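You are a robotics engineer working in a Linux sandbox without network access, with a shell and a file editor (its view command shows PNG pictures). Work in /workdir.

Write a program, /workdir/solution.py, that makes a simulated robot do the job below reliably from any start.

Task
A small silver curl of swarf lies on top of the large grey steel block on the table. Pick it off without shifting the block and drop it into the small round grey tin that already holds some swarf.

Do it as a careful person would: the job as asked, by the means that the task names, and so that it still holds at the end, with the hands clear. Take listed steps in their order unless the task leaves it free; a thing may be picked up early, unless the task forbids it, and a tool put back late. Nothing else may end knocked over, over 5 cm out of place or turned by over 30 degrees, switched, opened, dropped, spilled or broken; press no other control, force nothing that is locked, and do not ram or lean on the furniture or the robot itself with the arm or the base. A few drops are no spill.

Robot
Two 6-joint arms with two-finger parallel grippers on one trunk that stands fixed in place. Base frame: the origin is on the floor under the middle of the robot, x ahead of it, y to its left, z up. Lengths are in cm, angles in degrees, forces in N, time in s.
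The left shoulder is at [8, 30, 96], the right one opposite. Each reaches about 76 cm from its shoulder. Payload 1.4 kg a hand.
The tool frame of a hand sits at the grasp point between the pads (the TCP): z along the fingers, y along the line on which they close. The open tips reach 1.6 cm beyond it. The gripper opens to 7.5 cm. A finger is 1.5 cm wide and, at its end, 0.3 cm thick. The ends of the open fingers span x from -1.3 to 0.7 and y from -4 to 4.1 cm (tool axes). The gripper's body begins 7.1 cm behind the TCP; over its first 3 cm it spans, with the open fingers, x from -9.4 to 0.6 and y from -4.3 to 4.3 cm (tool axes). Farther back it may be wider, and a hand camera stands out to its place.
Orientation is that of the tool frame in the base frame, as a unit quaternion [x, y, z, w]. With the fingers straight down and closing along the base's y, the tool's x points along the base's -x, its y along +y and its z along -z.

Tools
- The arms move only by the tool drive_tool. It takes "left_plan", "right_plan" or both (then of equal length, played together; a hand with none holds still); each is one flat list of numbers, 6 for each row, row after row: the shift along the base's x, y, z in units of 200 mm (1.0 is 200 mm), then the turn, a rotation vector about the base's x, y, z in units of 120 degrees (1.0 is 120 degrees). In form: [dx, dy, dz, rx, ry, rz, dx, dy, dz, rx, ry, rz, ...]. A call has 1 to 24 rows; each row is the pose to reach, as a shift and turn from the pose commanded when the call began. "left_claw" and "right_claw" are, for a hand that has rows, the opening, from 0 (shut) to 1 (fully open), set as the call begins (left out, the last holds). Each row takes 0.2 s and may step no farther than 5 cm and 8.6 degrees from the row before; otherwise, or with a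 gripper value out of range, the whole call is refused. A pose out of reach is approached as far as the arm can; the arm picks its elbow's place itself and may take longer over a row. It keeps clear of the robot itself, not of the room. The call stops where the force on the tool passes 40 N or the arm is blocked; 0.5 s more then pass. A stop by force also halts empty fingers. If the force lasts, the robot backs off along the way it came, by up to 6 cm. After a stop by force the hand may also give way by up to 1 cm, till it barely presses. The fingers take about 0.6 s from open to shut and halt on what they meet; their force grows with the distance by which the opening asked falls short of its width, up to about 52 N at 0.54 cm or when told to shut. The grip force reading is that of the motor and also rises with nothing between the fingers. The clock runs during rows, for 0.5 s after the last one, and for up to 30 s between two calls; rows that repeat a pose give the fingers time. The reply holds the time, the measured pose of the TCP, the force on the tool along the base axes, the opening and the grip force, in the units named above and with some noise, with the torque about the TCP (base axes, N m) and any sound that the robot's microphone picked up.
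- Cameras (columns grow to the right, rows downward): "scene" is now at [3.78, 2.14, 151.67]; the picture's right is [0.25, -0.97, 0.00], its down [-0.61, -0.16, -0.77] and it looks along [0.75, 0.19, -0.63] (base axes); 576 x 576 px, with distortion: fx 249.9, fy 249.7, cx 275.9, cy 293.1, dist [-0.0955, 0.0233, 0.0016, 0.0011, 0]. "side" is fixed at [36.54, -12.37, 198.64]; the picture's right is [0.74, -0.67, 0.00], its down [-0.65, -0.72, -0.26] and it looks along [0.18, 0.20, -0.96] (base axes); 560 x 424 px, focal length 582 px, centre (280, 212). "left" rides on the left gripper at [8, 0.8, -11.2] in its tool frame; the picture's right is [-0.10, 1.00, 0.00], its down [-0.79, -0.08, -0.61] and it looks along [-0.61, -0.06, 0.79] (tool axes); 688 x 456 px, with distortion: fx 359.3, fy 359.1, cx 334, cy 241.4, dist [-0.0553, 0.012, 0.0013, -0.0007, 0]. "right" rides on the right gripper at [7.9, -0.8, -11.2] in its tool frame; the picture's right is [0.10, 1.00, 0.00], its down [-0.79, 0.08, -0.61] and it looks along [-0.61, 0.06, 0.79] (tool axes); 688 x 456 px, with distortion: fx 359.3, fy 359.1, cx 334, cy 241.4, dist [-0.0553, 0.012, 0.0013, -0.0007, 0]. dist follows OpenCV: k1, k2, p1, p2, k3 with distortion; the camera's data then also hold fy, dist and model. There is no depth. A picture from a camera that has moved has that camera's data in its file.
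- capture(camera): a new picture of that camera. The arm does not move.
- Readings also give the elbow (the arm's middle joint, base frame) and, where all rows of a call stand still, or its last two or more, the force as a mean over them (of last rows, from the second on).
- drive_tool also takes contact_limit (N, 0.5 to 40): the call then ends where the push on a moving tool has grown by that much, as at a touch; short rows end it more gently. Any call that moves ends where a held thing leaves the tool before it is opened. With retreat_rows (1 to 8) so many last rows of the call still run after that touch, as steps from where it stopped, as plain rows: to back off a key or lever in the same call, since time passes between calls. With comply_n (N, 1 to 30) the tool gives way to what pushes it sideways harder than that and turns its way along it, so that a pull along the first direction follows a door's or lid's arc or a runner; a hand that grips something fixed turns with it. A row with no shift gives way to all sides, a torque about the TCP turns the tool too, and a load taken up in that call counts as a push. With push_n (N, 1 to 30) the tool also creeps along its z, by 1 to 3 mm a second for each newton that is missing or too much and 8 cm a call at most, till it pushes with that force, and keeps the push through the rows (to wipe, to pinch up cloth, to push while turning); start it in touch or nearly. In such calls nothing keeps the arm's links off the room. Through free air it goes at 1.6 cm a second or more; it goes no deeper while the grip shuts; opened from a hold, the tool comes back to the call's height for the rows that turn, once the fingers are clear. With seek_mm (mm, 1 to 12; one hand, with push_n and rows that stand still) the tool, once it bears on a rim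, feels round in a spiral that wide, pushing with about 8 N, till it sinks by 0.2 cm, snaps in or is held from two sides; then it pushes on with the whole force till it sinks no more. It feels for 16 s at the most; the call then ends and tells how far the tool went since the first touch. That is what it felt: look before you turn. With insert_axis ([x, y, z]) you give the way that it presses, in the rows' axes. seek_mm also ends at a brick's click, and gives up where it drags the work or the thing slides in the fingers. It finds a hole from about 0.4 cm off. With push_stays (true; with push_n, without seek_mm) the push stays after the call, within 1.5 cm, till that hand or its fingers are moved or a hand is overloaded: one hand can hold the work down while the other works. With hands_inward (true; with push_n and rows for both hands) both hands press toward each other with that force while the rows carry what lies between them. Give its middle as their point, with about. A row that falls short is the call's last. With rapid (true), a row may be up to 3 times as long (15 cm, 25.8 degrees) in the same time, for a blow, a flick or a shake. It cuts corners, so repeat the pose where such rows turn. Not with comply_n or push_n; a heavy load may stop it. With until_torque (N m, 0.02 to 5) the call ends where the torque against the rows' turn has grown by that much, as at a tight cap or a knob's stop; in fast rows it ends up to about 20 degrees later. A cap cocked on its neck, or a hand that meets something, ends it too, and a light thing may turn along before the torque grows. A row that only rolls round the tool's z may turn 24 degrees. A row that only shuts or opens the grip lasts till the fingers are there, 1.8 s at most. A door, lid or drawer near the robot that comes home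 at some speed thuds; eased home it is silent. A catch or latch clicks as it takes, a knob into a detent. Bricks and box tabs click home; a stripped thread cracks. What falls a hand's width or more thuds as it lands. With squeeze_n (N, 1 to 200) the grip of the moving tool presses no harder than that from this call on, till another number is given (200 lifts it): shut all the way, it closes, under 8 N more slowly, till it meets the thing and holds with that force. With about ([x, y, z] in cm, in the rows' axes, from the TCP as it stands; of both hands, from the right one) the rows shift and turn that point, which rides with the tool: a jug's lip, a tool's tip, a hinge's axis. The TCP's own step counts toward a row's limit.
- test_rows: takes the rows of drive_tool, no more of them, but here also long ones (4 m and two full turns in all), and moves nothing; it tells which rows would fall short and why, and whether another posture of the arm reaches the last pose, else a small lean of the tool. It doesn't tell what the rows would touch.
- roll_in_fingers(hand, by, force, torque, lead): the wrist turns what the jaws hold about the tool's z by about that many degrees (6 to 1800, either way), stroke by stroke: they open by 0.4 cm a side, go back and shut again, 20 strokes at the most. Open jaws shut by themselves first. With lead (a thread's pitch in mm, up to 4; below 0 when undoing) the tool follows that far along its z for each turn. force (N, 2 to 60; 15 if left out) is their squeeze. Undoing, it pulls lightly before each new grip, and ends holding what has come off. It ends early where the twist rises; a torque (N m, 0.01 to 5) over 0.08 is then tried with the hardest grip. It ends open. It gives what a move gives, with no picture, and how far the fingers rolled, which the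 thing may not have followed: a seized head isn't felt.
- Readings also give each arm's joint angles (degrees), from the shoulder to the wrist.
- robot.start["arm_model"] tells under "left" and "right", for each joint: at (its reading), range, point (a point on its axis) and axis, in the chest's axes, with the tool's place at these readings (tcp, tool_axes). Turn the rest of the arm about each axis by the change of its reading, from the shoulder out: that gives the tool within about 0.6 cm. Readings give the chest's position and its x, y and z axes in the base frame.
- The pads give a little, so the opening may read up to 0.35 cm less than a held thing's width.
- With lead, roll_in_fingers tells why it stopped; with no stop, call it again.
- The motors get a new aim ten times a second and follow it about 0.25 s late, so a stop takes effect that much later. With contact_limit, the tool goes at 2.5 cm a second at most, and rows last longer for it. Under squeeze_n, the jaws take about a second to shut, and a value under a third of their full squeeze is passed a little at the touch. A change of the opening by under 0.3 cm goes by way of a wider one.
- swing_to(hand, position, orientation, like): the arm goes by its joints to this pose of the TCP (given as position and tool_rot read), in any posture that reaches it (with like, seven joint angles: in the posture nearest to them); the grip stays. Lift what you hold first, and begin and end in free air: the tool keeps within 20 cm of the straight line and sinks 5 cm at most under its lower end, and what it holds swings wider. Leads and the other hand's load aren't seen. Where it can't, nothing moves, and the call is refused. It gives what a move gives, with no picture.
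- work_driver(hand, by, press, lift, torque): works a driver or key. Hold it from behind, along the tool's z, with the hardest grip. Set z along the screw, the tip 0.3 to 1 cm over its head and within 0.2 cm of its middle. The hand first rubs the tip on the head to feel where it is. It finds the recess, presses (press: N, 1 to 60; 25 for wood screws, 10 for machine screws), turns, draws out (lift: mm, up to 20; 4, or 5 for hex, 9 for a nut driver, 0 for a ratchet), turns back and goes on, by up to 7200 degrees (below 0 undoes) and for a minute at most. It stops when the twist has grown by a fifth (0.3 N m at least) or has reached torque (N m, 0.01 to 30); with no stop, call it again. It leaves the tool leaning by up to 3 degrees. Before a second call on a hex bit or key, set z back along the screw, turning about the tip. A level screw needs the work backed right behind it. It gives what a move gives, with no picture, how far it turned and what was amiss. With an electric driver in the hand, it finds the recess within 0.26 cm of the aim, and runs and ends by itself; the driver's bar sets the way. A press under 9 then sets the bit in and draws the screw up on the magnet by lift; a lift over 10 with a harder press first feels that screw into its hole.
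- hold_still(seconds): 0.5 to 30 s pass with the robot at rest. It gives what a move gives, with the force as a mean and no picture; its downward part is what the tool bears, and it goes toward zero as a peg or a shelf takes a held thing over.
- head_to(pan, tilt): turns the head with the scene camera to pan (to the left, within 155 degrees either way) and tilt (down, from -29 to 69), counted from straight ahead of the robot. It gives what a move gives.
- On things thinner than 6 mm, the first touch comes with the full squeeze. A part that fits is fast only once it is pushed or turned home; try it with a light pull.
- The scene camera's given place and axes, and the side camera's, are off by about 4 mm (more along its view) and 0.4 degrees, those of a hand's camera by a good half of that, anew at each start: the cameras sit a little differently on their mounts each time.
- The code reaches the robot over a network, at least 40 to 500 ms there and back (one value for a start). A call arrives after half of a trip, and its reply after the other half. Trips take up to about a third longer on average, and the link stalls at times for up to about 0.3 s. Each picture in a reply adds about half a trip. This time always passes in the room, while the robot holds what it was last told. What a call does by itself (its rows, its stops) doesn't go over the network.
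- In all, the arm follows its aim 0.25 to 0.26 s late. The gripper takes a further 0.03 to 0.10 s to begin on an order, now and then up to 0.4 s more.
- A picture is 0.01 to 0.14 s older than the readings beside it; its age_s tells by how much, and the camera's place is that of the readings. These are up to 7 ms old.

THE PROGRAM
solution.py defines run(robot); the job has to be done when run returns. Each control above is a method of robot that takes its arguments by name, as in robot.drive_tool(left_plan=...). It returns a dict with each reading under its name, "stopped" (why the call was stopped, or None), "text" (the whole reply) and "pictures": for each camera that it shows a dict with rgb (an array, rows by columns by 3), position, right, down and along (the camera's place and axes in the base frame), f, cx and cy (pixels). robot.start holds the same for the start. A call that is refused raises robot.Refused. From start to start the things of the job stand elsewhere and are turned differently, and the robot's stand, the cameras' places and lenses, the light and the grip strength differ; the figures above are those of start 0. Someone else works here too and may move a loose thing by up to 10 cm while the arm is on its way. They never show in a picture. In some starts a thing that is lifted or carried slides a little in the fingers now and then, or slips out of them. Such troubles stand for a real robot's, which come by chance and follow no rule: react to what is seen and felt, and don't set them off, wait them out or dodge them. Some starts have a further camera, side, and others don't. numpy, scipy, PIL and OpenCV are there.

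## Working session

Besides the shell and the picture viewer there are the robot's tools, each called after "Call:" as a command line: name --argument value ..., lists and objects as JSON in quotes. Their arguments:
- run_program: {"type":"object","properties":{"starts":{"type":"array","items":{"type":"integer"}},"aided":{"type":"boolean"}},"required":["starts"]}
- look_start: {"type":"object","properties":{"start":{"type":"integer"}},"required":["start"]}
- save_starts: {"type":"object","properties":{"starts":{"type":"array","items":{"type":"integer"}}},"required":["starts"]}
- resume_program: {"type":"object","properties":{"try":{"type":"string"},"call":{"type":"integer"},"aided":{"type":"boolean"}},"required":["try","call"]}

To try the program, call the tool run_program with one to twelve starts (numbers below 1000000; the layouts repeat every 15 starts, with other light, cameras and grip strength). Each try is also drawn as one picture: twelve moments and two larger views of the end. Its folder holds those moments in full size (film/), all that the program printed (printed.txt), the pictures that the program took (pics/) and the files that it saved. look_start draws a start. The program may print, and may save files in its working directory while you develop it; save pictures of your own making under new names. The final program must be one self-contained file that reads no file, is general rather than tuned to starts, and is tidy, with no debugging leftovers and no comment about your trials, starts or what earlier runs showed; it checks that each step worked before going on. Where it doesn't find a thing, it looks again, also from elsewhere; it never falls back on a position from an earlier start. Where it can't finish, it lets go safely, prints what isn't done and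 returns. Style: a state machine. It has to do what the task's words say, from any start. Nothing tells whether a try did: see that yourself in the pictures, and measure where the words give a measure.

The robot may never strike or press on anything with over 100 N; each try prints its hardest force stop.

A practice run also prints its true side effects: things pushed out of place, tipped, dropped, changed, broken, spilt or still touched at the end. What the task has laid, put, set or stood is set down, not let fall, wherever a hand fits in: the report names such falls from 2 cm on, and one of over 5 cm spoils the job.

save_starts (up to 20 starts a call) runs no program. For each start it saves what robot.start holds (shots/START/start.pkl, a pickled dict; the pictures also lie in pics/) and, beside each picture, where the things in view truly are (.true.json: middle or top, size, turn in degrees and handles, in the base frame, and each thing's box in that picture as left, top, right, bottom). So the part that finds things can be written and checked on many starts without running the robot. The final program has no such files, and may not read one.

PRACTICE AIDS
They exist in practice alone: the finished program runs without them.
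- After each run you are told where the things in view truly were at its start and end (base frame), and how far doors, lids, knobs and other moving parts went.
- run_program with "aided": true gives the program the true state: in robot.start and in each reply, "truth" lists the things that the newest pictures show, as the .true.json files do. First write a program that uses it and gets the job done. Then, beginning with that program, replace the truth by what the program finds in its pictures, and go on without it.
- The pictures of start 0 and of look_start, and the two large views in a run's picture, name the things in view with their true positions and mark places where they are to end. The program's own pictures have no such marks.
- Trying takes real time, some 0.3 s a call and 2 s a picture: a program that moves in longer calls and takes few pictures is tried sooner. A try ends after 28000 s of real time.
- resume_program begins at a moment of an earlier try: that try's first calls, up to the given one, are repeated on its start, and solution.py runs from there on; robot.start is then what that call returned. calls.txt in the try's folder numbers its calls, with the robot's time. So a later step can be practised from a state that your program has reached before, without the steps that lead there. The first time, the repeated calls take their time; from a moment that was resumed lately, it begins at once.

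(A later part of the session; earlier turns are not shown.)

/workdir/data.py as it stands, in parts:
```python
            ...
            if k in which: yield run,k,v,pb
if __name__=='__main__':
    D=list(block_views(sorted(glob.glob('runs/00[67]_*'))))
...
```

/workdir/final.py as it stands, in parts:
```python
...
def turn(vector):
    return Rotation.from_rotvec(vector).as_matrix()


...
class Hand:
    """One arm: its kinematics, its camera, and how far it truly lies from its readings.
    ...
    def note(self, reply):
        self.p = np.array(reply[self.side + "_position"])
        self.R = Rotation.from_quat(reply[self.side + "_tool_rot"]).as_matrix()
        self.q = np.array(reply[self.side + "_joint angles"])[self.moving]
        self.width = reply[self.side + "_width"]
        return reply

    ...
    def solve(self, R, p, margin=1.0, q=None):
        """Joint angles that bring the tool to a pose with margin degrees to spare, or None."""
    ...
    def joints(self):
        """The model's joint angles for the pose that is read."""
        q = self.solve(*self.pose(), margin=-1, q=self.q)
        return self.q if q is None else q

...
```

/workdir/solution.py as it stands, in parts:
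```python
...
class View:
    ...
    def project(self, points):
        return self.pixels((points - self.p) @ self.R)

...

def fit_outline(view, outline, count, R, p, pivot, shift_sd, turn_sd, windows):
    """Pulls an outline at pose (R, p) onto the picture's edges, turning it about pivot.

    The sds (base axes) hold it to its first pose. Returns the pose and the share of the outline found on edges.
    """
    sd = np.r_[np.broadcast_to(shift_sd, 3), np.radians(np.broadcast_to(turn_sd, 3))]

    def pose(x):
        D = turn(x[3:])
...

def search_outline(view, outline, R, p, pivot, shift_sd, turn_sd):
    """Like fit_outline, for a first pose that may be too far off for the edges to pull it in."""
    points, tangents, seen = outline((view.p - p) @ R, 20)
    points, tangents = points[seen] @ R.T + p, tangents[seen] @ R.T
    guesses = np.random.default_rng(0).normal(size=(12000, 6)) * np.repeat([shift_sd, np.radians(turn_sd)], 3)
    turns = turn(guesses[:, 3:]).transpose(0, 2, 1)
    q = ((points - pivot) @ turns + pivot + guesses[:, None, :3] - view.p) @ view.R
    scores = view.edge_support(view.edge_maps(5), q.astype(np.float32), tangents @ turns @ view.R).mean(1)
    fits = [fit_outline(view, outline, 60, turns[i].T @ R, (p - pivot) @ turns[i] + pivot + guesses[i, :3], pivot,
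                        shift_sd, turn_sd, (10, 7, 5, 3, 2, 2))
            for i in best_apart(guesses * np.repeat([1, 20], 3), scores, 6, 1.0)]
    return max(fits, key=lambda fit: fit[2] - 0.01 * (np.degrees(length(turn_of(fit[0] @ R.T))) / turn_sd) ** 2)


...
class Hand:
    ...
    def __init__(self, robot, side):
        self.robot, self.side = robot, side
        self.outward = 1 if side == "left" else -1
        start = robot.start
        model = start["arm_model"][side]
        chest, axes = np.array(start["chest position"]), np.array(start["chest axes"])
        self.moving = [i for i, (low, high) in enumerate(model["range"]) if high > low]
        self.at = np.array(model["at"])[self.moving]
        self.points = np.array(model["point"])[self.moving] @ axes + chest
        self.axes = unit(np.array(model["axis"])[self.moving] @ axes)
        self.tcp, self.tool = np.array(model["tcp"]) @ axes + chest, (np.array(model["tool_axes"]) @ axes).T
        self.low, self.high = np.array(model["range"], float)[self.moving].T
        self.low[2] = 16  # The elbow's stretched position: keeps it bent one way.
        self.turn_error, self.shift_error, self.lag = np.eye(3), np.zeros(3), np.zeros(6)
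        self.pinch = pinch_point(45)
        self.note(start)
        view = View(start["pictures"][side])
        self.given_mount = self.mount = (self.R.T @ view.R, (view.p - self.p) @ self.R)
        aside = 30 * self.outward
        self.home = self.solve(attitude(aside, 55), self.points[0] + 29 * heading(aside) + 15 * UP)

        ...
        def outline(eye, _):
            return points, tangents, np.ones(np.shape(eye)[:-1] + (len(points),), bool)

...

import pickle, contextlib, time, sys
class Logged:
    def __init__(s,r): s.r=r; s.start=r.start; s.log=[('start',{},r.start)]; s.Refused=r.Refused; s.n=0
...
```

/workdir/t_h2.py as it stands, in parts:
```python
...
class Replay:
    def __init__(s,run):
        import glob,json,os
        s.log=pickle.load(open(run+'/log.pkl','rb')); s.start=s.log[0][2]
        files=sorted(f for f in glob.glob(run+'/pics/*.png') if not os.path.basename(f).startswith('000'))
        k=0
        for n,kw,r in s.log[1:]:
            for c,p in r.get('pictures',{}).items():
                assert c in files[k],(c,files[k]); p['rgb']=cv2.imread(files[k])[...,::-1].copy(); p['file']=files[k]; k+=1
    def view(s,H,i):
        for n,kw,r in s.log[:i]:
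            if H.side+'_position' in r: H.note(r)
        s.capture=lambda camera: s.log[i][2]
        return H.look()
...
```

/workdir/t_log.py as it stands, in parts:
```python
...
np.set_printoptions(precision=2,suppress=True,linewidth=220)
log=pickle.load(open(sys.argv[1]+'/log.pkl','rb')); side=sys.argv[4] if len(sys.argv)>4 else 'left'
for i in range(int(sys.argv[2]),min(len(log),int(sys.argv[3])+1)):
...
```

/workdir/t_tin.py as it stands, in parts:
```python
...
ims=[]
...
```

```bash
cd /workdir && cat runs/013_start33/out.txt | cut -c1-170; echo; cat runs/013_start37/out.txt | cut -c1-170 | head -60
```

```text
   calib left True [ 0.35 -0.04 -0.23]
   calib right True [-0.01  0.01 -0.06]
== 4 PREPARE -> LOCATE left curl None None az None pitch None tin None w 7.51 cpu 0.9
   find_block 5 [ 69.42  14.78 106.6 ]
   find_tin 5 [ 53.32 -11.24  95.  ]
== 5 LOCATE -> SEARCH_BLOCK left curl None None az None pitch None tin [ 53.32 -11.24  95.  ] w 7.51 cpu 1.8
   route 5 3 up 0 down 0 [ 5. 44. 29. 40. 61. 78.]
   fit 10 0.41 [-0.39 -0.19  0.11] [ 1.1  -1.65  2.83]
   search 10 block_outline 0.98 [-0.75 -0.01  2.35] [-0.5  -4.67  0.59]
   blockfix 10 [ 1.58 -0.04 -2.11] [ 0.51  4.67 -0.8 ]
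   curl 10 0.82 [ 67.69   8.64 107.15] 3.0 next ['0.36']
== 10 SEARCH_BLOCK -> APPROACH left curl [ 67.69   8.64 107.15] 3.0 az None pitch None tin [ 53.32 -11.24  95.  ] w 0.0 cpu 5.0
   route 10 3 up 0 down 0 [ 30.  26.  65.  17. 122.  11.]
   fit 14 0.61 [ 0.2   0.17 -0.07] [-2.03  0.04  0.12]
   search 14 block_outline 0.96 [-0.65 -0.51 -0.34] [-2.19 -0.62 -0.34]
   blockfix 14 [ 2.3   0.25 -1.93] [ 2.69  5.3  -0.58]
== 14 APPROACH -> GRASP left curl [ 67.69   8.64 107.15] 3.0 az 3 pitch 20 tin [ 53.32 -11.24  95.  ] w 4.64 cpu 1.2
   bring 16 [ 67.69   8.64 111.15] miss [ 0.43 -0.07 -0.26] w 4.64
   fit 17 0.86 [0.01 0.01 0.14] [ 0.01  0.   -0.  ]
   search 17 block_outline 1.00 [ 2.09 -0.12  0.  ] [ 0.02 -0.09 -0.81]
   blockfix 17 [ 0.28  0.33 -1.92] [2.65 5.4  0.02]
   aligned False [-1.64  0.04  3.83]
   bring 19 [ 67.69   8.64 108.55] miss [ 0.49 -0.01 -0.87] w 4.64
   fit 20 0.34 [-0.01 -0.08 -0.06] [-0.15  0.03 -0.  ]
   search 20 block_outline 0.97 [ 1.03 -0.29  0.78] [0.28 1.25 1.57]
   blockfix 20 [-0.94  0.73 -2.75] [ 2.45  4.11 -1.74]
   aligned False [-0.79  0.36 -0.19]
   bring 22 [ 67.69   8.64 106.85] miss [ 0.52 -0.29 -0.36] w 4.64
   fit 23 0.91 [-0.1  -0.19  0.16] [0.02 0.05 0.06]
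   blockfix 23 [-0.85  0.92 -2.91] [ 2.43  4.05 -1.79]
   aligned False [ 0.56 -0.08 -0.73]
   bring 25 [ 67.69   8.64 106.85] miss [ 0.33  0.07 -0.46] w 4.64
   fit 26 0.96 [-0.01 -0.05  0.04] [-0.08 -0.04 -0.08]
   blockfix 26 [-0.83  0.97 -2.95] [ 2.51  4.1  -1.71]
   aligned False [ 0.29  0.12 -0.71]
   bring 28 [ 67.69   8.64 106.85] miss [ 0.07 -0.06 -0.37] w 4.64
   fit 29 0.99 [ 0.05  0.03 -0.14] [-0.01 -0.06 -0.06]
   blockfix 29 [-0.87  0.93 -2.81] [ 2.52  4.16 -1.65]
   aligned True [-0.02 -0.08 -0.46]
   bring 32 [ 67.76   8.43 109.59] miss [ 0.29  0.04 -1.27] w 0.0
   bring 34 [ 67.76   8.43 109.59] miss [ 0.14  0.12 -1.33] w 0.0
   bring 36 [ 67.76   8.43 109.59] miss [ 0.05 -0.05  0.26] w 0.0
Setback: the fingers did not get hold of the curl.
== 36 GRASP -> SEARCH_BLOCK left curl [ 67.69   8.64 107.15] 3.0 az 3 pitch 20 tin [ 53.32 -11.24  95.  ] w 0.0 cpu 1.9
   route 36 3 up 0 down 5 [ 5. 39. 46. 17. 61. 84.]
   fit 39 0.32 [-0.16 -0.19 -0.  ] [ 0.85  1.12 -1.69]
   search 39 block_outline 0.97 [-2.94  1.73 -0.81] [ 2.03 -0.66 -0.76]
   blockfix 39 [ 2.21 -0.4  -1.94] [ 0.47  4.81 -1.18]
   curl 39 0.74 [ 67.71   8.63 107.15] 3.0 next ['0.33']
== 39 SEARCH_BLOCK -> APPROACH left curl [ 67.71   8.63 107.15] 3.0 az 3 pitch 20 tin [ 53.32 -11.24  95.  ] w 0.0 cpu 6.6
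   route 39 3 up 0 down 0 [ 30.  24.  68.  16. 123.  11.]
   fit 43 0.77 [ 0.18  0.12 -0.28] [-2.08 -0.07  0.02]
   search 43 block_outline 0.99 [ 0.05 -0.91 -0.26] [-2.06  0.43 -0.88]
   blockfix 43 [ 2.2   0.27 -1.94] [ 2.5   4.39 -0.42]
== 43 APPROACH -> GRASP left curl [ 67.71   8.63 107.15] 3.0 az 3 pitch 20 tin [ 53.32 -11.24  95.  ] w 4.55 cpu 1.1
   bring 45 [ 67.71   8.63 111.15] miss [ 0.35  0.2  -0.65] w 4.55
   fit 46 0.88 [0.02 0.06 0.1 ] [-0.04 -0.    0.  ]
   search 46 block_outline 0.99 [1.15 0.06 0.07] [-0.1  -0.12 -0.8 ]
   blockfix 46 [ 1.12  0.17 -2.01] [2.57 4.53 0.17]
   aligned False [-0.79  0.11  3.37]
   bring 48 [ 67.71   8.63 108.55] miss [ 0.25  0.03 -0.95] w 4.55
   fit 49 0.96 [-0.08 -0.05  0.33] [0.58 0.03 0.12]
   blockfix 49 [ 1.18  0.24 -2.28] [2.   4.49 0.03]
   aligned False [0.25 0.1  0.28]
   bring 51 [ 67.71   8.63 106.85] miss [ 0.37 -0.22  0.17] w 4.55
   fit 52 0.97 [-0.09 -0.25  0.09] [-0.    0.05  0.05]
   blockfix 52 [ 1.26  0.49 -2.37] [ 2.01  4.44 -0.02]
   aligned False [ 0.42  0.03 -0.14]
   bring 54 [ 67.71   8.63 106.85] miss [0.35 0.01 0.05] w 4.55
   fit 55 0.97 [-0.01 -0.04 -0.01] [-0.01  0.03  0.03]
   blockfix 55 [ 1.27  0.54 -2.35] [ 2.02  4.41 -0.05]
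   aligned False [ 0.3   0.08 -0.16]
   bring 57 [ 67.71   8.63 106.85] miss [0.03 0.06 0.04] w 4.55
   fit 58 0.97 [ 0.02 -0.03 -0.1 ] [-0.04 -0.01 -0.02]
   blockfix 58 [ 1.26  0.57 -2.26] [ 2.06  4.43 -0.03]
   aligned True [-0.05  0.09 -0.12]
   bring 61 [ 67.55   8.77 109.95] miss [ 0.13 -0.14 -1.36] w 2.36
   bring 63 [ 67.55   8.77 109.95] miss [ 0.26 -0.16 -0.75] w 2.36
== 63 GRASP -> CARRY left curl [ 67.71   8.63 107.15] 3.0 az 3 pitch 20 tin [ 53.32 -11.24  95.  ] w 2.36 cpu 1.0
   find_tin 64 [ 53.33 -11.24  95.  ]
   route 64 3 up 5 down 0 [43. 42. 50. 33. 92. -0.]
   search 67 tin_outline 0.95 [-0.45 -0.49 -0.49] [-0.93  0.58  1.94]
== 67 CARRY -> RELEASE left curl [ 67.71   8.63 107.15] 3.0 az -41 pitch 40 tin [ 52.88 -11.73  95.  ] w 2.36 cpu 1.5
   bring 69 [ 53.33 -12.12  97.5 ] miss [ 0.25  0.03 -0.94] w 2.36
   search 70 tin_outline 0.90 [-0.18  0.15  0.12] [-1.18  1.1   0.67]
   bring 72 [ 53.15 -11.98  93.72] miss [ 0.13 -0.02 -1.22] w 2.36
   bring 75 [ 53.27 -12.02  97.51] miss [ 0.06 -0.12 -0.33] w 3.37
== 75 RELEASE -> CHECK left curl [ 67.71   8.63 107.15] 3.0 az -41 pitch 40 tin [ 52.7  -11.58  95.  ] w 3.37 cpu 0.5
   route 76 3 up 0 down 0 [42. 35. 47. 46. 74. 74.]
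   search 79 tin_outline 0.91 [-0.36  0.19 -0.21] [-1.57  0.09 -1.3 ]
   curl 79 0.43 [64.52  6.45 90.55] -3.0 next ['0.41']
== 79 CHECK -> DONE left curl [ 67.71   8.63 107.15] 3.0 az -41 pitch 40 tin [ 52.34 -11.39  95.  ] w 0.0 cpu 2.1
   route 79 3 up 0 down 0 [-30. -16. 102.  59.  90.   0.]
Done: the curl is in the tin.

   calib left True [-0.25  0.15  0.22]
   calib right True [ 0.26 -0.01 -0.17]
== 4 PREPARE -> LOCATE left curl None None az None pitch None tin None w 7.5 cpu 0.8
   find_block 5 [ 70.17  10.57 106.6 ]
   find_tin 5 [55.02 -2.98 95.  ]
== 5 LOCATE -> SEARCH_BLOCK left curl None None az None pitch None tin [55.02 -2.98 95.  ] w 7.5 cpu 1.8
   route 5 3 up 0 down 0 [ 8. 38. 46. 24. 60. 81.]
   fit 9 0.57 [-0.24 -0.    0.25] [ 0.13 -1.36  0.65]
   search 9 block_outline 0.89 [-0.01 -0.99  0.08] [ 0.58 -1.82  1.14]
   blockfix 9 [0.4  1.23 0.1 ] [-0.58  1.82 -1.18]
   curl 9 0.80 [ 68.57   4.4  107.15] 3.0 next ['0.37']
== 9 SEARCH_BLOCK -> APPROACH left curl [ 68.57   4.4  107.15] 3.0 az None pitch None tin [55.02 -2.98 95.  ] w 0.02 cpu 4.2
   route 9 3 up 0 down 0 [ 35.  37.  57.  12. 128.   9.]
   fit 13 0.27 [-0.11 -0.12 -0.01] [ 0.38  0.08 -0.01]
   search 13 block_outline 0.94 [1.54 0.05 0.51] [-0.43  0.45  0.09]
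   blockfix 13 [-1.19  1.17 -0.54] [-0.14  1.37 -1.31]
== 13 APPROACH -> GRASP left curl [ 68.57   4.4  107.15] 3.0 az 3 pitch 14 tin [55.02 -2.98 95.  ] w 4.58 cpu 2.0
Setback: the arm does not get where it should.
   route 13 3 up 0 down 0 [-30. -16. 102.  59.  90.   0.]
   find_block 16 [ 70.12  10.56 106.6 ]
   find_tin 16 [55.01 -2.98 95.  ]
== 16 LOCATE -> SEARCH_BLOCK left curl [ 68.57   4.4  107.15] 3.0 az 3 pitch 14 tin [55.01 -2.98 95.  ] w 4.58 cpu 2.0
   route 16 3 up 0 down 0 [ 9. 47. 32. 27. 62. 82.]
   fit 20 0.29 [ 0.53  0.04 -0.48] [ 0.39 -0.7   0.75]
   search 20 block_outline 0.90 [-1.51  0.02 -0.49] [ 0.46 -0.24  0.04]
   blockfix 20 [ 0.37  1.25 -0.03] [-0.6   1.61 -1.48]
   curl 20 0.78 [ 68.49   4.43 107.15] 0.0 next ['0.35']
== 20 SEARCH_BLOCK -> APPROACH left curl [ 68.49   4.43 107.15] 0.0 az 3 pitch 14 tin [55.01 -2.98 95.  ] w 0.0 cpu 5.8
   route 20 3 up 0 down 0 [ 34.  35.  59.  11. 124.   8.]
   fit 24 0.22 [-0.12 -0.09  0.01] [-0.11  0.05  0.04]
   search 24 block_outline 0.98 [-0.34  0.31  0.56] [-0.45 -1.88  0.55]
   blockfix 24 [ 0.81  0.98 -0.39] [-0.16  3.5  -2.14]
== 24 APPROACH -> GRASP left curl [ 68.49   4.43 107.15] 0.0 az 0.0 pitch 14 tin [55.01 -2.98 95.  ] w 4.57 cpu 1.8
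   bring 26 [ 68.49   4.43 111.15] miss [ 0.12  0.18 -0.02] w 4.57
   fit 27 0.87 [0.01 0.01 0.17] [-0.19  0.01  0.  ]
   search 27 block_outline 0.91 [ 1.16 -0.77  0.18] [-0.23 -0.11 -2.07]
   blockfix 27 [-0.16  1.6  -0.59] [ 0.    3.62 -0.19]
   aligned False [-0.95  0.81  3.87]
   bring 29 [ 68.49   4.43 108.55] miss [ 0.08  0.09 -0.21] w 4.57
   fit 30 0.34 [-0.   -0.01 -0.03] [-0.07  0.03  0.01]
   search 30 block_outline 0.90 [0.61 0.43 0.42] [0.33 1.82 0.19]
   blockfix 30 [-0.87  1.2  -1.08] [-0.31  1.8  -0.52]
   aligned False [-0.69 -0.31  0.86]
   bring 32 [ 68.49   4.43 106.85] miss [ 0.29  0.1  -0.11] w 4.57
   fit 33 0.95 [-0.12 -0.09  0.18] [0.16 0.12 0.18]
   blockfix 33 [-0.77  1.3  -1.25] [-0.46  1.68 -0.7 ]
   aligned False [ 0.3   0.18 -0.45]
   bring 35 [ 68.49   4.43 106.85] miss [ 0.24  0.03 -0.31] w 4.57
   fit 36 0.97 [-0.08 -0.18 -0.03] [-0.11  0.16  0.13]
   blockfix 36 [-0.71  1.49 -1.24] [-0.35  1.51 -0.82]
   aligned True [ 0.24  0.2  -0.49]
Setback: the arm does not get where it should.
   route 37 3 up 5 down 0 [-30. -16. 102.  59.  90.   0.]
   find_block 40 [ 70.14  10.57 106.6 ]
   find_tin 40 [55.02 -2.97 95.  ]
== 40 LOCATE -> CARRY left curl [ 68.49   4.43 107.15] 0.0 az 0.0 pitch 14 tin [55.02 -2.97 95.  ] w 2.22 cpu 2.1
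   find_tin 41 [55.03 -2.98 95.  ]
   route 41 3 up 0 down 0 [35. 43. 47. 41. 92.  1.]
   search 45 tin_outline 0.98 [-1.35  0.68 -0.83] [ 0.45  0.71 -1.56]
== 45 CARRY -> RELEASE left curl [ 68.49   4.43 107.15] 0.0 az -34 pitch 42 tin [53.68 -2.3  95.  ] w 2.22 cpu 1.4
```

```bash
cd /workdir && ls runs/013_start32/pics | head -20; ls runs/013_start32; cat > replay.py <<'E'
"""replay.py RUN out.png call... : replays a logged try with its own solution.py and draws the block/tin fits"""
import sys,pickle,glob,os,io,contextlib,numpy as np,cv2
def load(d):
    log=pickle.load(open(d+'/log.pkl','rb'))
    files=[f for f in sorted(glob.glob(d+'/pics/*.png')) if not os.path.basename(f).startswith('000')]
    caps=[r for n,k,r in log if n=='capture']
    assert len(files)==len(caps),(len(files),len(caps))
    for f,r in zip(files,caps):
        list(r['pictures'].values())[0]['rgb']=cv2.imread(f)[...,::-1].copy()
    return log
class End(Exception): pass
class Replay:
    class Refused(Exception): pass
    def __init__(s,log,last=1e9): s.log=log; s.i=0; s.start=log[0][2]; s.last=last
    def __getattr__(s,n):
        def f(**k):
            s.i+=1
            if s.i>=len(s.log) or s.i>s.last or s.log[s.i][0]!=n: raise End()
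            return s.log[s.i][2]
        return f
def program(d):
    src=open(d+'/solution.py').read().split('\nimport pickle')[0]; G={}; exec(src,G); return G
def draw(G,img,view,outline,R,p,col,n=60):
    pts,_,seen=outline((view.p-p)@R,n)
    for u,v in view.project(pts[seen]@R.T+p):
        if abs(u)<2000 and abs(v)<2000: cv2.circle(img,(int(u*16),int(v*16)),20,col,-1,cv2.LINE_AA,4)
if __name__=='__main__':
    d,out,calls=sys.argv[1],sys.argv[2],list(map(int,sys.argv[3:]))
    log=load(d); G=program(d); rb=Replay(log,max(calls)); ims={}
    def hook(name,col):
        f=G[name]
        def g(view,outline,*a,**k):
            r=f(view,outline,*a,**k)
            if rb.i in calls and sys._getframe(1).f_code.co_name.startswith('sight'):
                img=ims.setdefault(rb.i,np.clip(list(log[rb.i][2]['pictures'].values())[0]['rgb'][...,::-1]**0.8*3.2,0,255).astype(np.uint8).copy())
                draw(G,img,view,outline,r[0],r[1],col); cv2.putText(img,'%d %.2f'%(rb.i,r[2]),(5,20+20*(name[0]=='s')),0,.6,col,2)
            return r
        G[name]=g
    hook('fit_outline',(0,0,255)); hook('search_outline',(0,255,0))
    try: G['run'](rb)
    except End: pass
    I=[ims[k] for k in sorted(ims)]
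    if len(I)%2: I.append(0*I[0])
    cv2.imwrite(out,np.vstack([np.hstack(I[i:i+2]) for i in range(0,len(I),2)]))
E
python3 replay.py runs/013_start32 view/m2.png 10 14 17 20 23 26
```

```text
000_left.json
000_left.png
000_right.json
000_right.png
000_scene.json
000_scene.png
000_side.json
000_side.png
007_scene.json
007_scene.png
014_left.json
014_left.png
019_left.json
019_left.png
023_left.json
023_left.png
027_left.json
027_left.png
031_left.json
031_left.png
calls.txt
film
film.png
log.pkl
out.txt
pics
printed.txt
solution.py
```

View /workdir/view/m2.png

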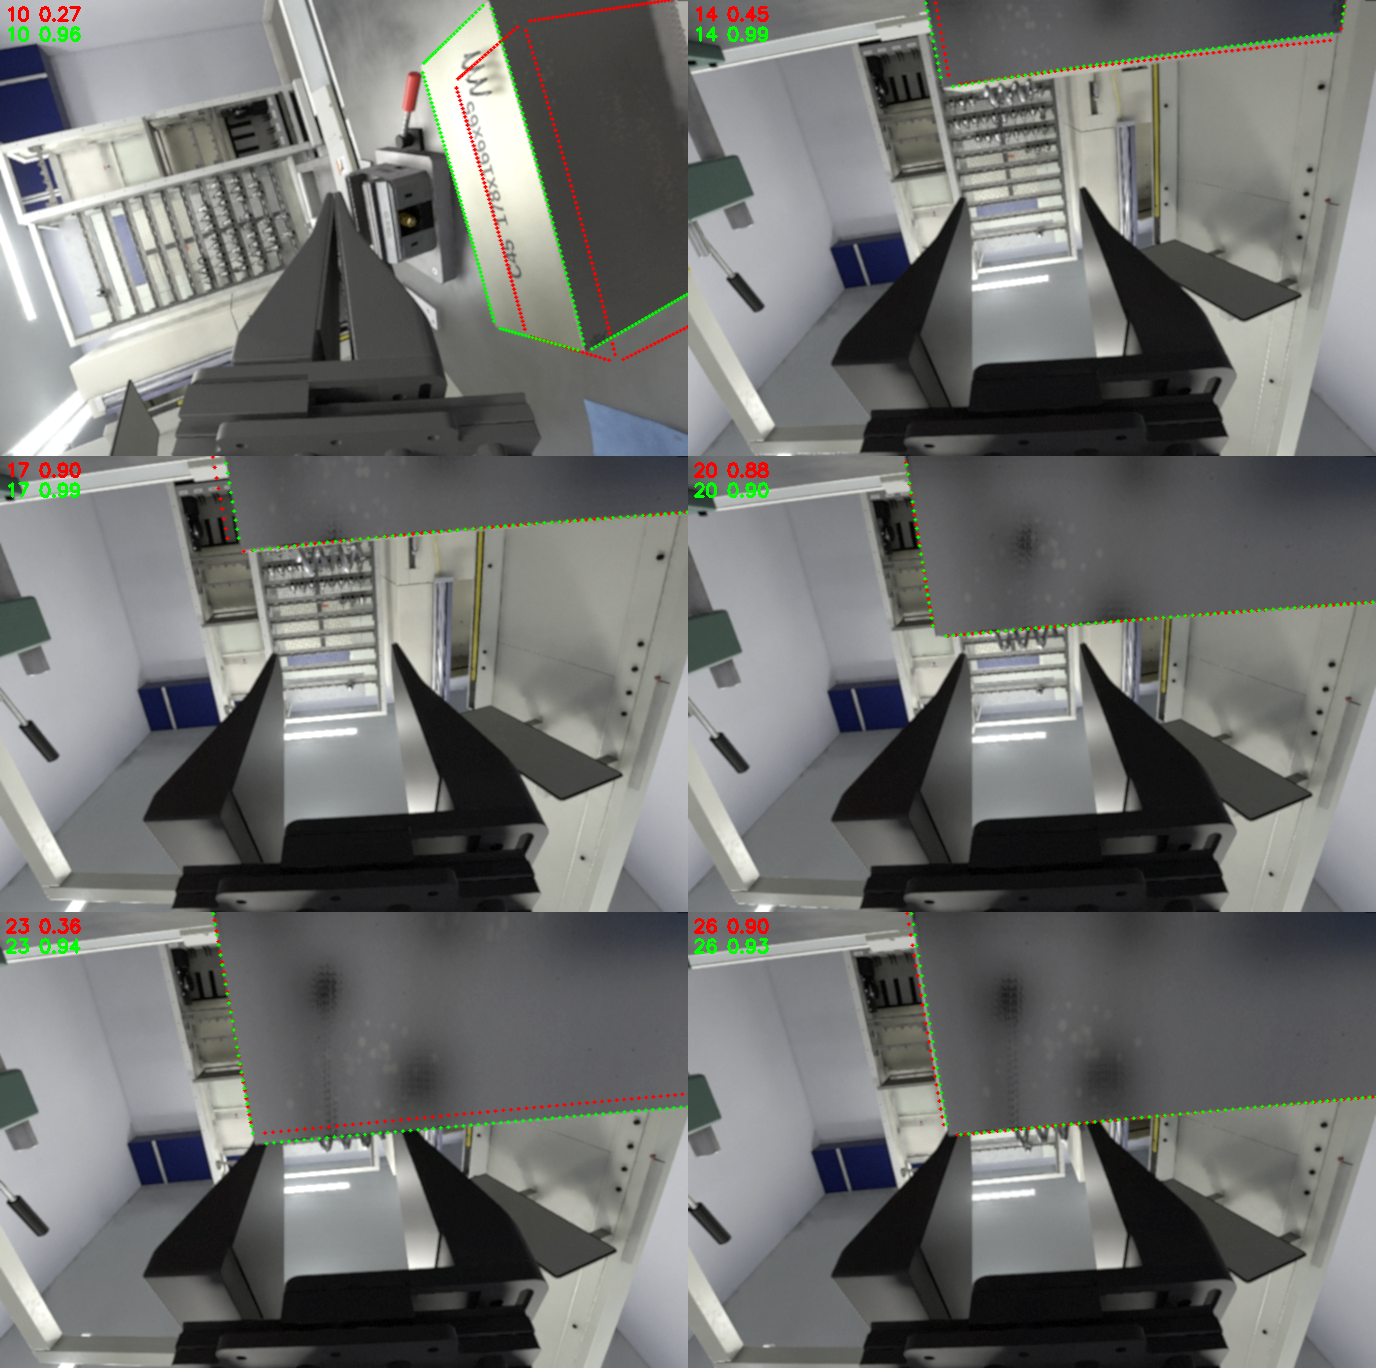

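```bash
cd /workdir && cat > t_lag.py <<'E'
exec(open('final.py').read())
import pickle,sys,glob,cv2
np.set_printoptions(precision=2,suppress=True,linewidth=200)
class Rb: pass
for d in sys.argv[1:]:
    log=pickle.load(open(d+'/log.pkl','rb')); r=Rb(); r.start=log[0][2]
    H=Hand(r,'left'); R,p=H.R.copy(),H.p.copy(); qa=H.joints(); way=np.zeros(6); print(d)
    for i,(n,k,rep) in enumerate(log[1:],1):
        if n=='drive_tool' and 'left_plan' in k:
            P=np.array(k['left_plan']).reshape(-1,6); q0=qa
            for row in P:
                q=H.solve(turn(np.radians(row[3:]*120))@R,p+row[:3]*20,-5,qa)
                if q is None: q=qa
                way=np.where(np.abs(q-qa)>0.05,np.sign(q-qa),way); qa=q
            R,p=turn(np.radians(P[-1,3:]*120))@R,p+P[-1,:3]*20
        if n in('drive_tool','hold_still') and (i+1==len(log) or log[i+1][0]!='hold_still') and np.abs(qa-q0).max()>0.01:
            H.note(rep); print(i,'dq',(qa-q0)[:4].round(1),'way',way[:4],'lag',(qa-H.joints())[:4],'q',H.q[1:4],'cmd-read',p-H.p)
E
python3 t_lag.py runs/013_start33 runs/013_start34 | cut -c1-190
```

```text
runs/013_start33
2 dq [-30.  -24.2 -16.8   5.3] way [-1. -1. -1. -1.] lag [-0.07 -0.45 -0.26 -0.33] q [-16.2 101.5  58.9] cmd-read [0.08 0.08 0.43]
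4 dq [-30.  -24.2 -16.8   5.3] way [-1. -1. -1. -1.] lag [-0.05 -0.48 -0.17 -0.39] q [-16.2 101.5  58.8] cmd-read [0.08 0.07 0.4 ]
8 dq [ 35.   61.8 -72.8 -19.4] way [ 1.  1. -1. -1.] lag [ 0.15  0.49 -3.23  1.12] q [44.6 31.9 37.9] cmd-read [-0.27 -0.2   1.44]
12 dq [ 25.2 -19.5  37.1 -23.3] way [ 1. -1.  1. -1.] lag [ 0.16 -0.71  0.15 -0.35] q [26.3 65.5 16.1] cmd-read [-0.21  0.06  0.72]
16 dq [ -3.4  11.7 -14.6   3.1] way [-1.  1. -1.  1.] lag [-0.32  0.46  0.12 -0.1 ] q [37.  50.8 19.1] cmd-read [ 0.25  0.05 -0.56]
19 dq [-1.1  3.8  1.1 -5.3] way [-1.  1.  1. -1.] lag [-0.13  0.58  0.17 -0.81] q [40.6 51.9 14.4] cmd-read [ 0.29 -0.06 -0.5 ]
22 dq [  0.6   6.6 -11.5   6.7] way [ 1.  1. -1.  1.] lag [ 0.15  1.05 -1.    1.03] q [46.9 41.2 19.6] cmd-read [ 0.06 -0.03 -0.72]
25 dq [ 0.3 -1.4 -0.3  1.3] way [ 1. -1. -1.  1.] lag [ 0.18 -0.37 -0.58  0.94] q [46.8 40.8 20.7] cmd-read [-0.28 -0.03  0.54]
28 dq [ 0.1 -0.3  0.4  0.3] way [ 1. -1.  1.  1.] lag [ 0.07 -0.59  0.55 -0.14] q [46.7 40.2 22. ] cmd-read [-0.17 -0.07  0.28]
32 dq [ 0.2  3.4 -8.6  3.9] way [ 1.  1. -1.  1.] lag [ 0.13 -0.03 -0.15  0.21] q [49.6 32.3 25.5] cmd-read [-0.09  0.06  0.1 ]
34 dq [ 0.1 -1.6  0.9 -0.9] way [ 1. -1.  1. -1.] lag [ 0.14 -0.97 -0.55 -0.24] q [48.9 33.6 25. ] cmd-read [-0.25  0.02  1.57]
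36 dq [ 0.  -0.2 -0.8  0.1] way [ 1. -1. -1. -1.] lag [ 0.1  -0.51 -0.5   0.42] q [48.2 32.7 24.6] cmd-read [-0.24 -0.02  0.79]
38 dq [-22.8  -7.5  13.2  -7.8] way [-1.  1. -1.  1.] lag [-0.02 -0.09  1.27 -0.59] q [40.2 44.5 17.5] cmd-read [ 0.11  0.01 -0.63]
41 dq [ 26.1 -16.   24.5  -3.2] way [ 1. -1.  1. -1.] lag [ 0.23 -1.22  0.9  -0.58] q [25.4 68.9 14.7] cmd-read [-0.4  0.1  0.7]
45 dq [ -3.6  13.9 -20.4   6.9] way [-1.  1. -1.  1.] lag [-0.34  0.52 -0.42  0.5 ] q [37.6 49.7 20.5] cmd-read [ 0.2   0.14 -0.41]
48 dq [-0.9 -0.3  5.9 -6.3] way [-1. -1.  1. -1.] lag [-0.27 -0.27  0.02 -0.03] q [38.2 55.  14.9] cmd-read [0.04 0.15 0.27]
51 dq [ 0.6 -1.3  4.4 -3.8] way [ 1. -1.  1. -1.] lag [ 0.06 -0.63  0.92  0.34] q [37.2 58.7 10.5] cmd-read [-0.32  0.22 -0.16]
54 dq [ 0.4 -0.  -1.4  1.5] way [ 1. -1. -1.  1.] lag [ 0.27 -0.65 -0.36  1.55] q [37.2 58.7 10.8] cmd-read [-0.46  0.09  0.45]
57 dq [ 0.2  0.6 -0.5  1.5] way [ 1.  1. -1.  1.] lag [ 0.27 -0.01 -0.21  1.2 ] q [37.1 57.9 12.8] cmd-read [-0.28 -0.02 -0.23]
61 dq [-0.2  3.  -9.   7. ] way [-1.  1. -1.  1.] lag [ 0.03  0.51 -0.04 -0.04] q [39.6 48.9 20.9] cmd-read [ 0.12 -0.1  -0.5 ]
63 dq [ 0.1 -1.6 -0.  -0.8] way [-1. -1. -1. -1.] lag [ 0.09 -1.05  0.25 -0.2 ] q [39.5 48.5 20.3] cmd-read [-0.28  0.11  1.01]
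66 dq [16.3  4.9  2.4 13.3] way [1. 1. 1. 1.] lag [ 0.26  0.55 -0.25  0.2 ] q [42.7 51.5 33. ] cmd-read [-0.17 -0.27 -0.45]
69 dq [ 0.7  1.1  4.7 -7.1] way [ 1.  1.  1. -1.] lag [ 0.17  0.4   0.63 -0.7 ] q [44.  55.3 26.9] cmd-read [-0.07 -0.16 -0.68]
72 dq [ 0.  -1.9  9.4 -8.7] way [ 1. -1.  1. -1.] lag [ 0.11 -0.94  0.39 -0.56] q [43.5 64.7 18.3] cmd-read [-0.05 -0.12  0.86]
75 dq [ -0.   -0.6 -10.    9.9] way [ 1. -1. -1.  1.] lag [-0.02 -1.05 -0.6   0.78] q [43.  55.7 26.8] cmd-read [-0.13  0.1   1.31]
78 dq [-2.6 -8.3 -7.  17.7] way [-1. -1. -1.  1.] lag [-0.16 -0.67  0.12 -0.11] q [34.2 48.2 45.2] cmd-read [-0.07  0.17  0.65]
81 dq [-71.7 -49.6  53.6  14.3] way [-1. -1.  1.  1.] lag [-0.47 -0.24 -0.04  0.45] q [-15.8 101.8  59.1] cmd-read [-0.29  0.08  0.06]
runs/013_start34
2 dq [-30.  -24.6 -17.1   4.8] way [-1. -1. -1. -1.] lag [-0.05 -0.2  -0.62 -0.35] q [-16.4 101.9  58.9] cmd-read [0.2  0.16 0.53]
4 dq [-30.  -24.6 -17.1   4.8] way [-1. -1. -1. -1.] lag [-0.   -0.14 -0.64 -0.29] q [-16.4 101.9  58.9] cmd-read [0.2  0.15 0.5 ]
7 dq [ 42.6  54.1 -70.3  -3.6] way [ 1.  1. -1. -1.] lag [ 0.07  0.84 -0.92 -0.01] q [36.4 32.2 54.9] cmd-read [ 0.22 -0.18 -0.14]
11 dq [ 27.8 -14.   33.3 -21.5] way [ 1. -1.  1. -1.] lag [ 0.21 -0.83  0.54 -0.56] q [24.3 63.7 34.1] cmd-read [-0.21  0.05  0.55]
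15 dq [ -4.8  10.2 -13.4   2.8] way [-1.  1. -1.  1.] lag [-0.14  0.91 -0.99  0.75] q [32.9 51.7 35.7] cmd-read [ 0.19 -0.01 -0.4 ]
18 dq [-0.  -3.7 10.2 -8.6] way [-1. -1.  1. -1.] lag [-0.12 -1.03  0.97 -1.08] q [31.  60.  28.8] cmd-read [-0.05  0.2   0.61]
21 dq [ 0.1 -0.9  5.3 -4.5] way [-1. -1.  1. -1.] lag [-0.04 -0.92  0.71 -0.9 ] q [30.  65.6 24.1] cmd-read [-0.06  0.15  0.64]
25 dq [  0.1   4.1 -12.7  10.8] way [-1.  1. -1.  1.] lag [-0.05  0.83 -0.92  0.68] q [32.3 54.5 33.4] cmd-read [ 0.16 -0.04 -0.33]
28 dq [ 13.5  20.8 -13.  -11.8] way [ 1.  1. -1. -1.] lag [ 0.27  0.2   0.77 -1.14] q [53.6 40.2 23.2] cmd-read [-0.14 -0.36 -0.44]
31 dq [-0.8  7.3 -8.9  1.8] way [-1.  1. -1.  1.] lag [-0.12  0.96 -0.65  0.15] q [60.3 32.3 24. ] cmd-read [ 0.19  0.01 -0.68]
34 dq [-0.5 -3.   8.8 -7.4] way [-1. -1.  1. -1.] lag [-0.09 -0.78  0.42 -0.65] q [59.1 39.8 17.7] cmd-read [0.14 0.05 0.82]
38 dq [ -0.1   5.2 -18.8  13.2] way [-1.  1. -1.  1.] lag [-0.1  -0.35  1.6  -0.85] q [63.6 20.5 30.6] cmd-read [ 0.09  0.07 -0.52]
41 dq [ -3.6 -22.   21.2  10.3] way [-1. -1.  1.  1.] lag [-0.08 -0.71 -0.12  0.19] q [42.2 43.  40.3] cmd-read [-0.11  0.17  0.8 ]
43 dq [-37.8 -28.6  29.6  10. ] way [-1. -1.  1.  1.] lag [-0.06 -0.77  0.61  0.39] q [13.6 71.9 49.9] cmd-read [-0.4   0.21  0.06]
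45 dq [-36.6 -28.8  29.7   8.9] way [-1. -1.  1.  1.] lag [-0.12 -0.4   0.07  0.58] q [-15.5 102.   58.7] cmd-read [-0.35 -0.03  0.04]
```

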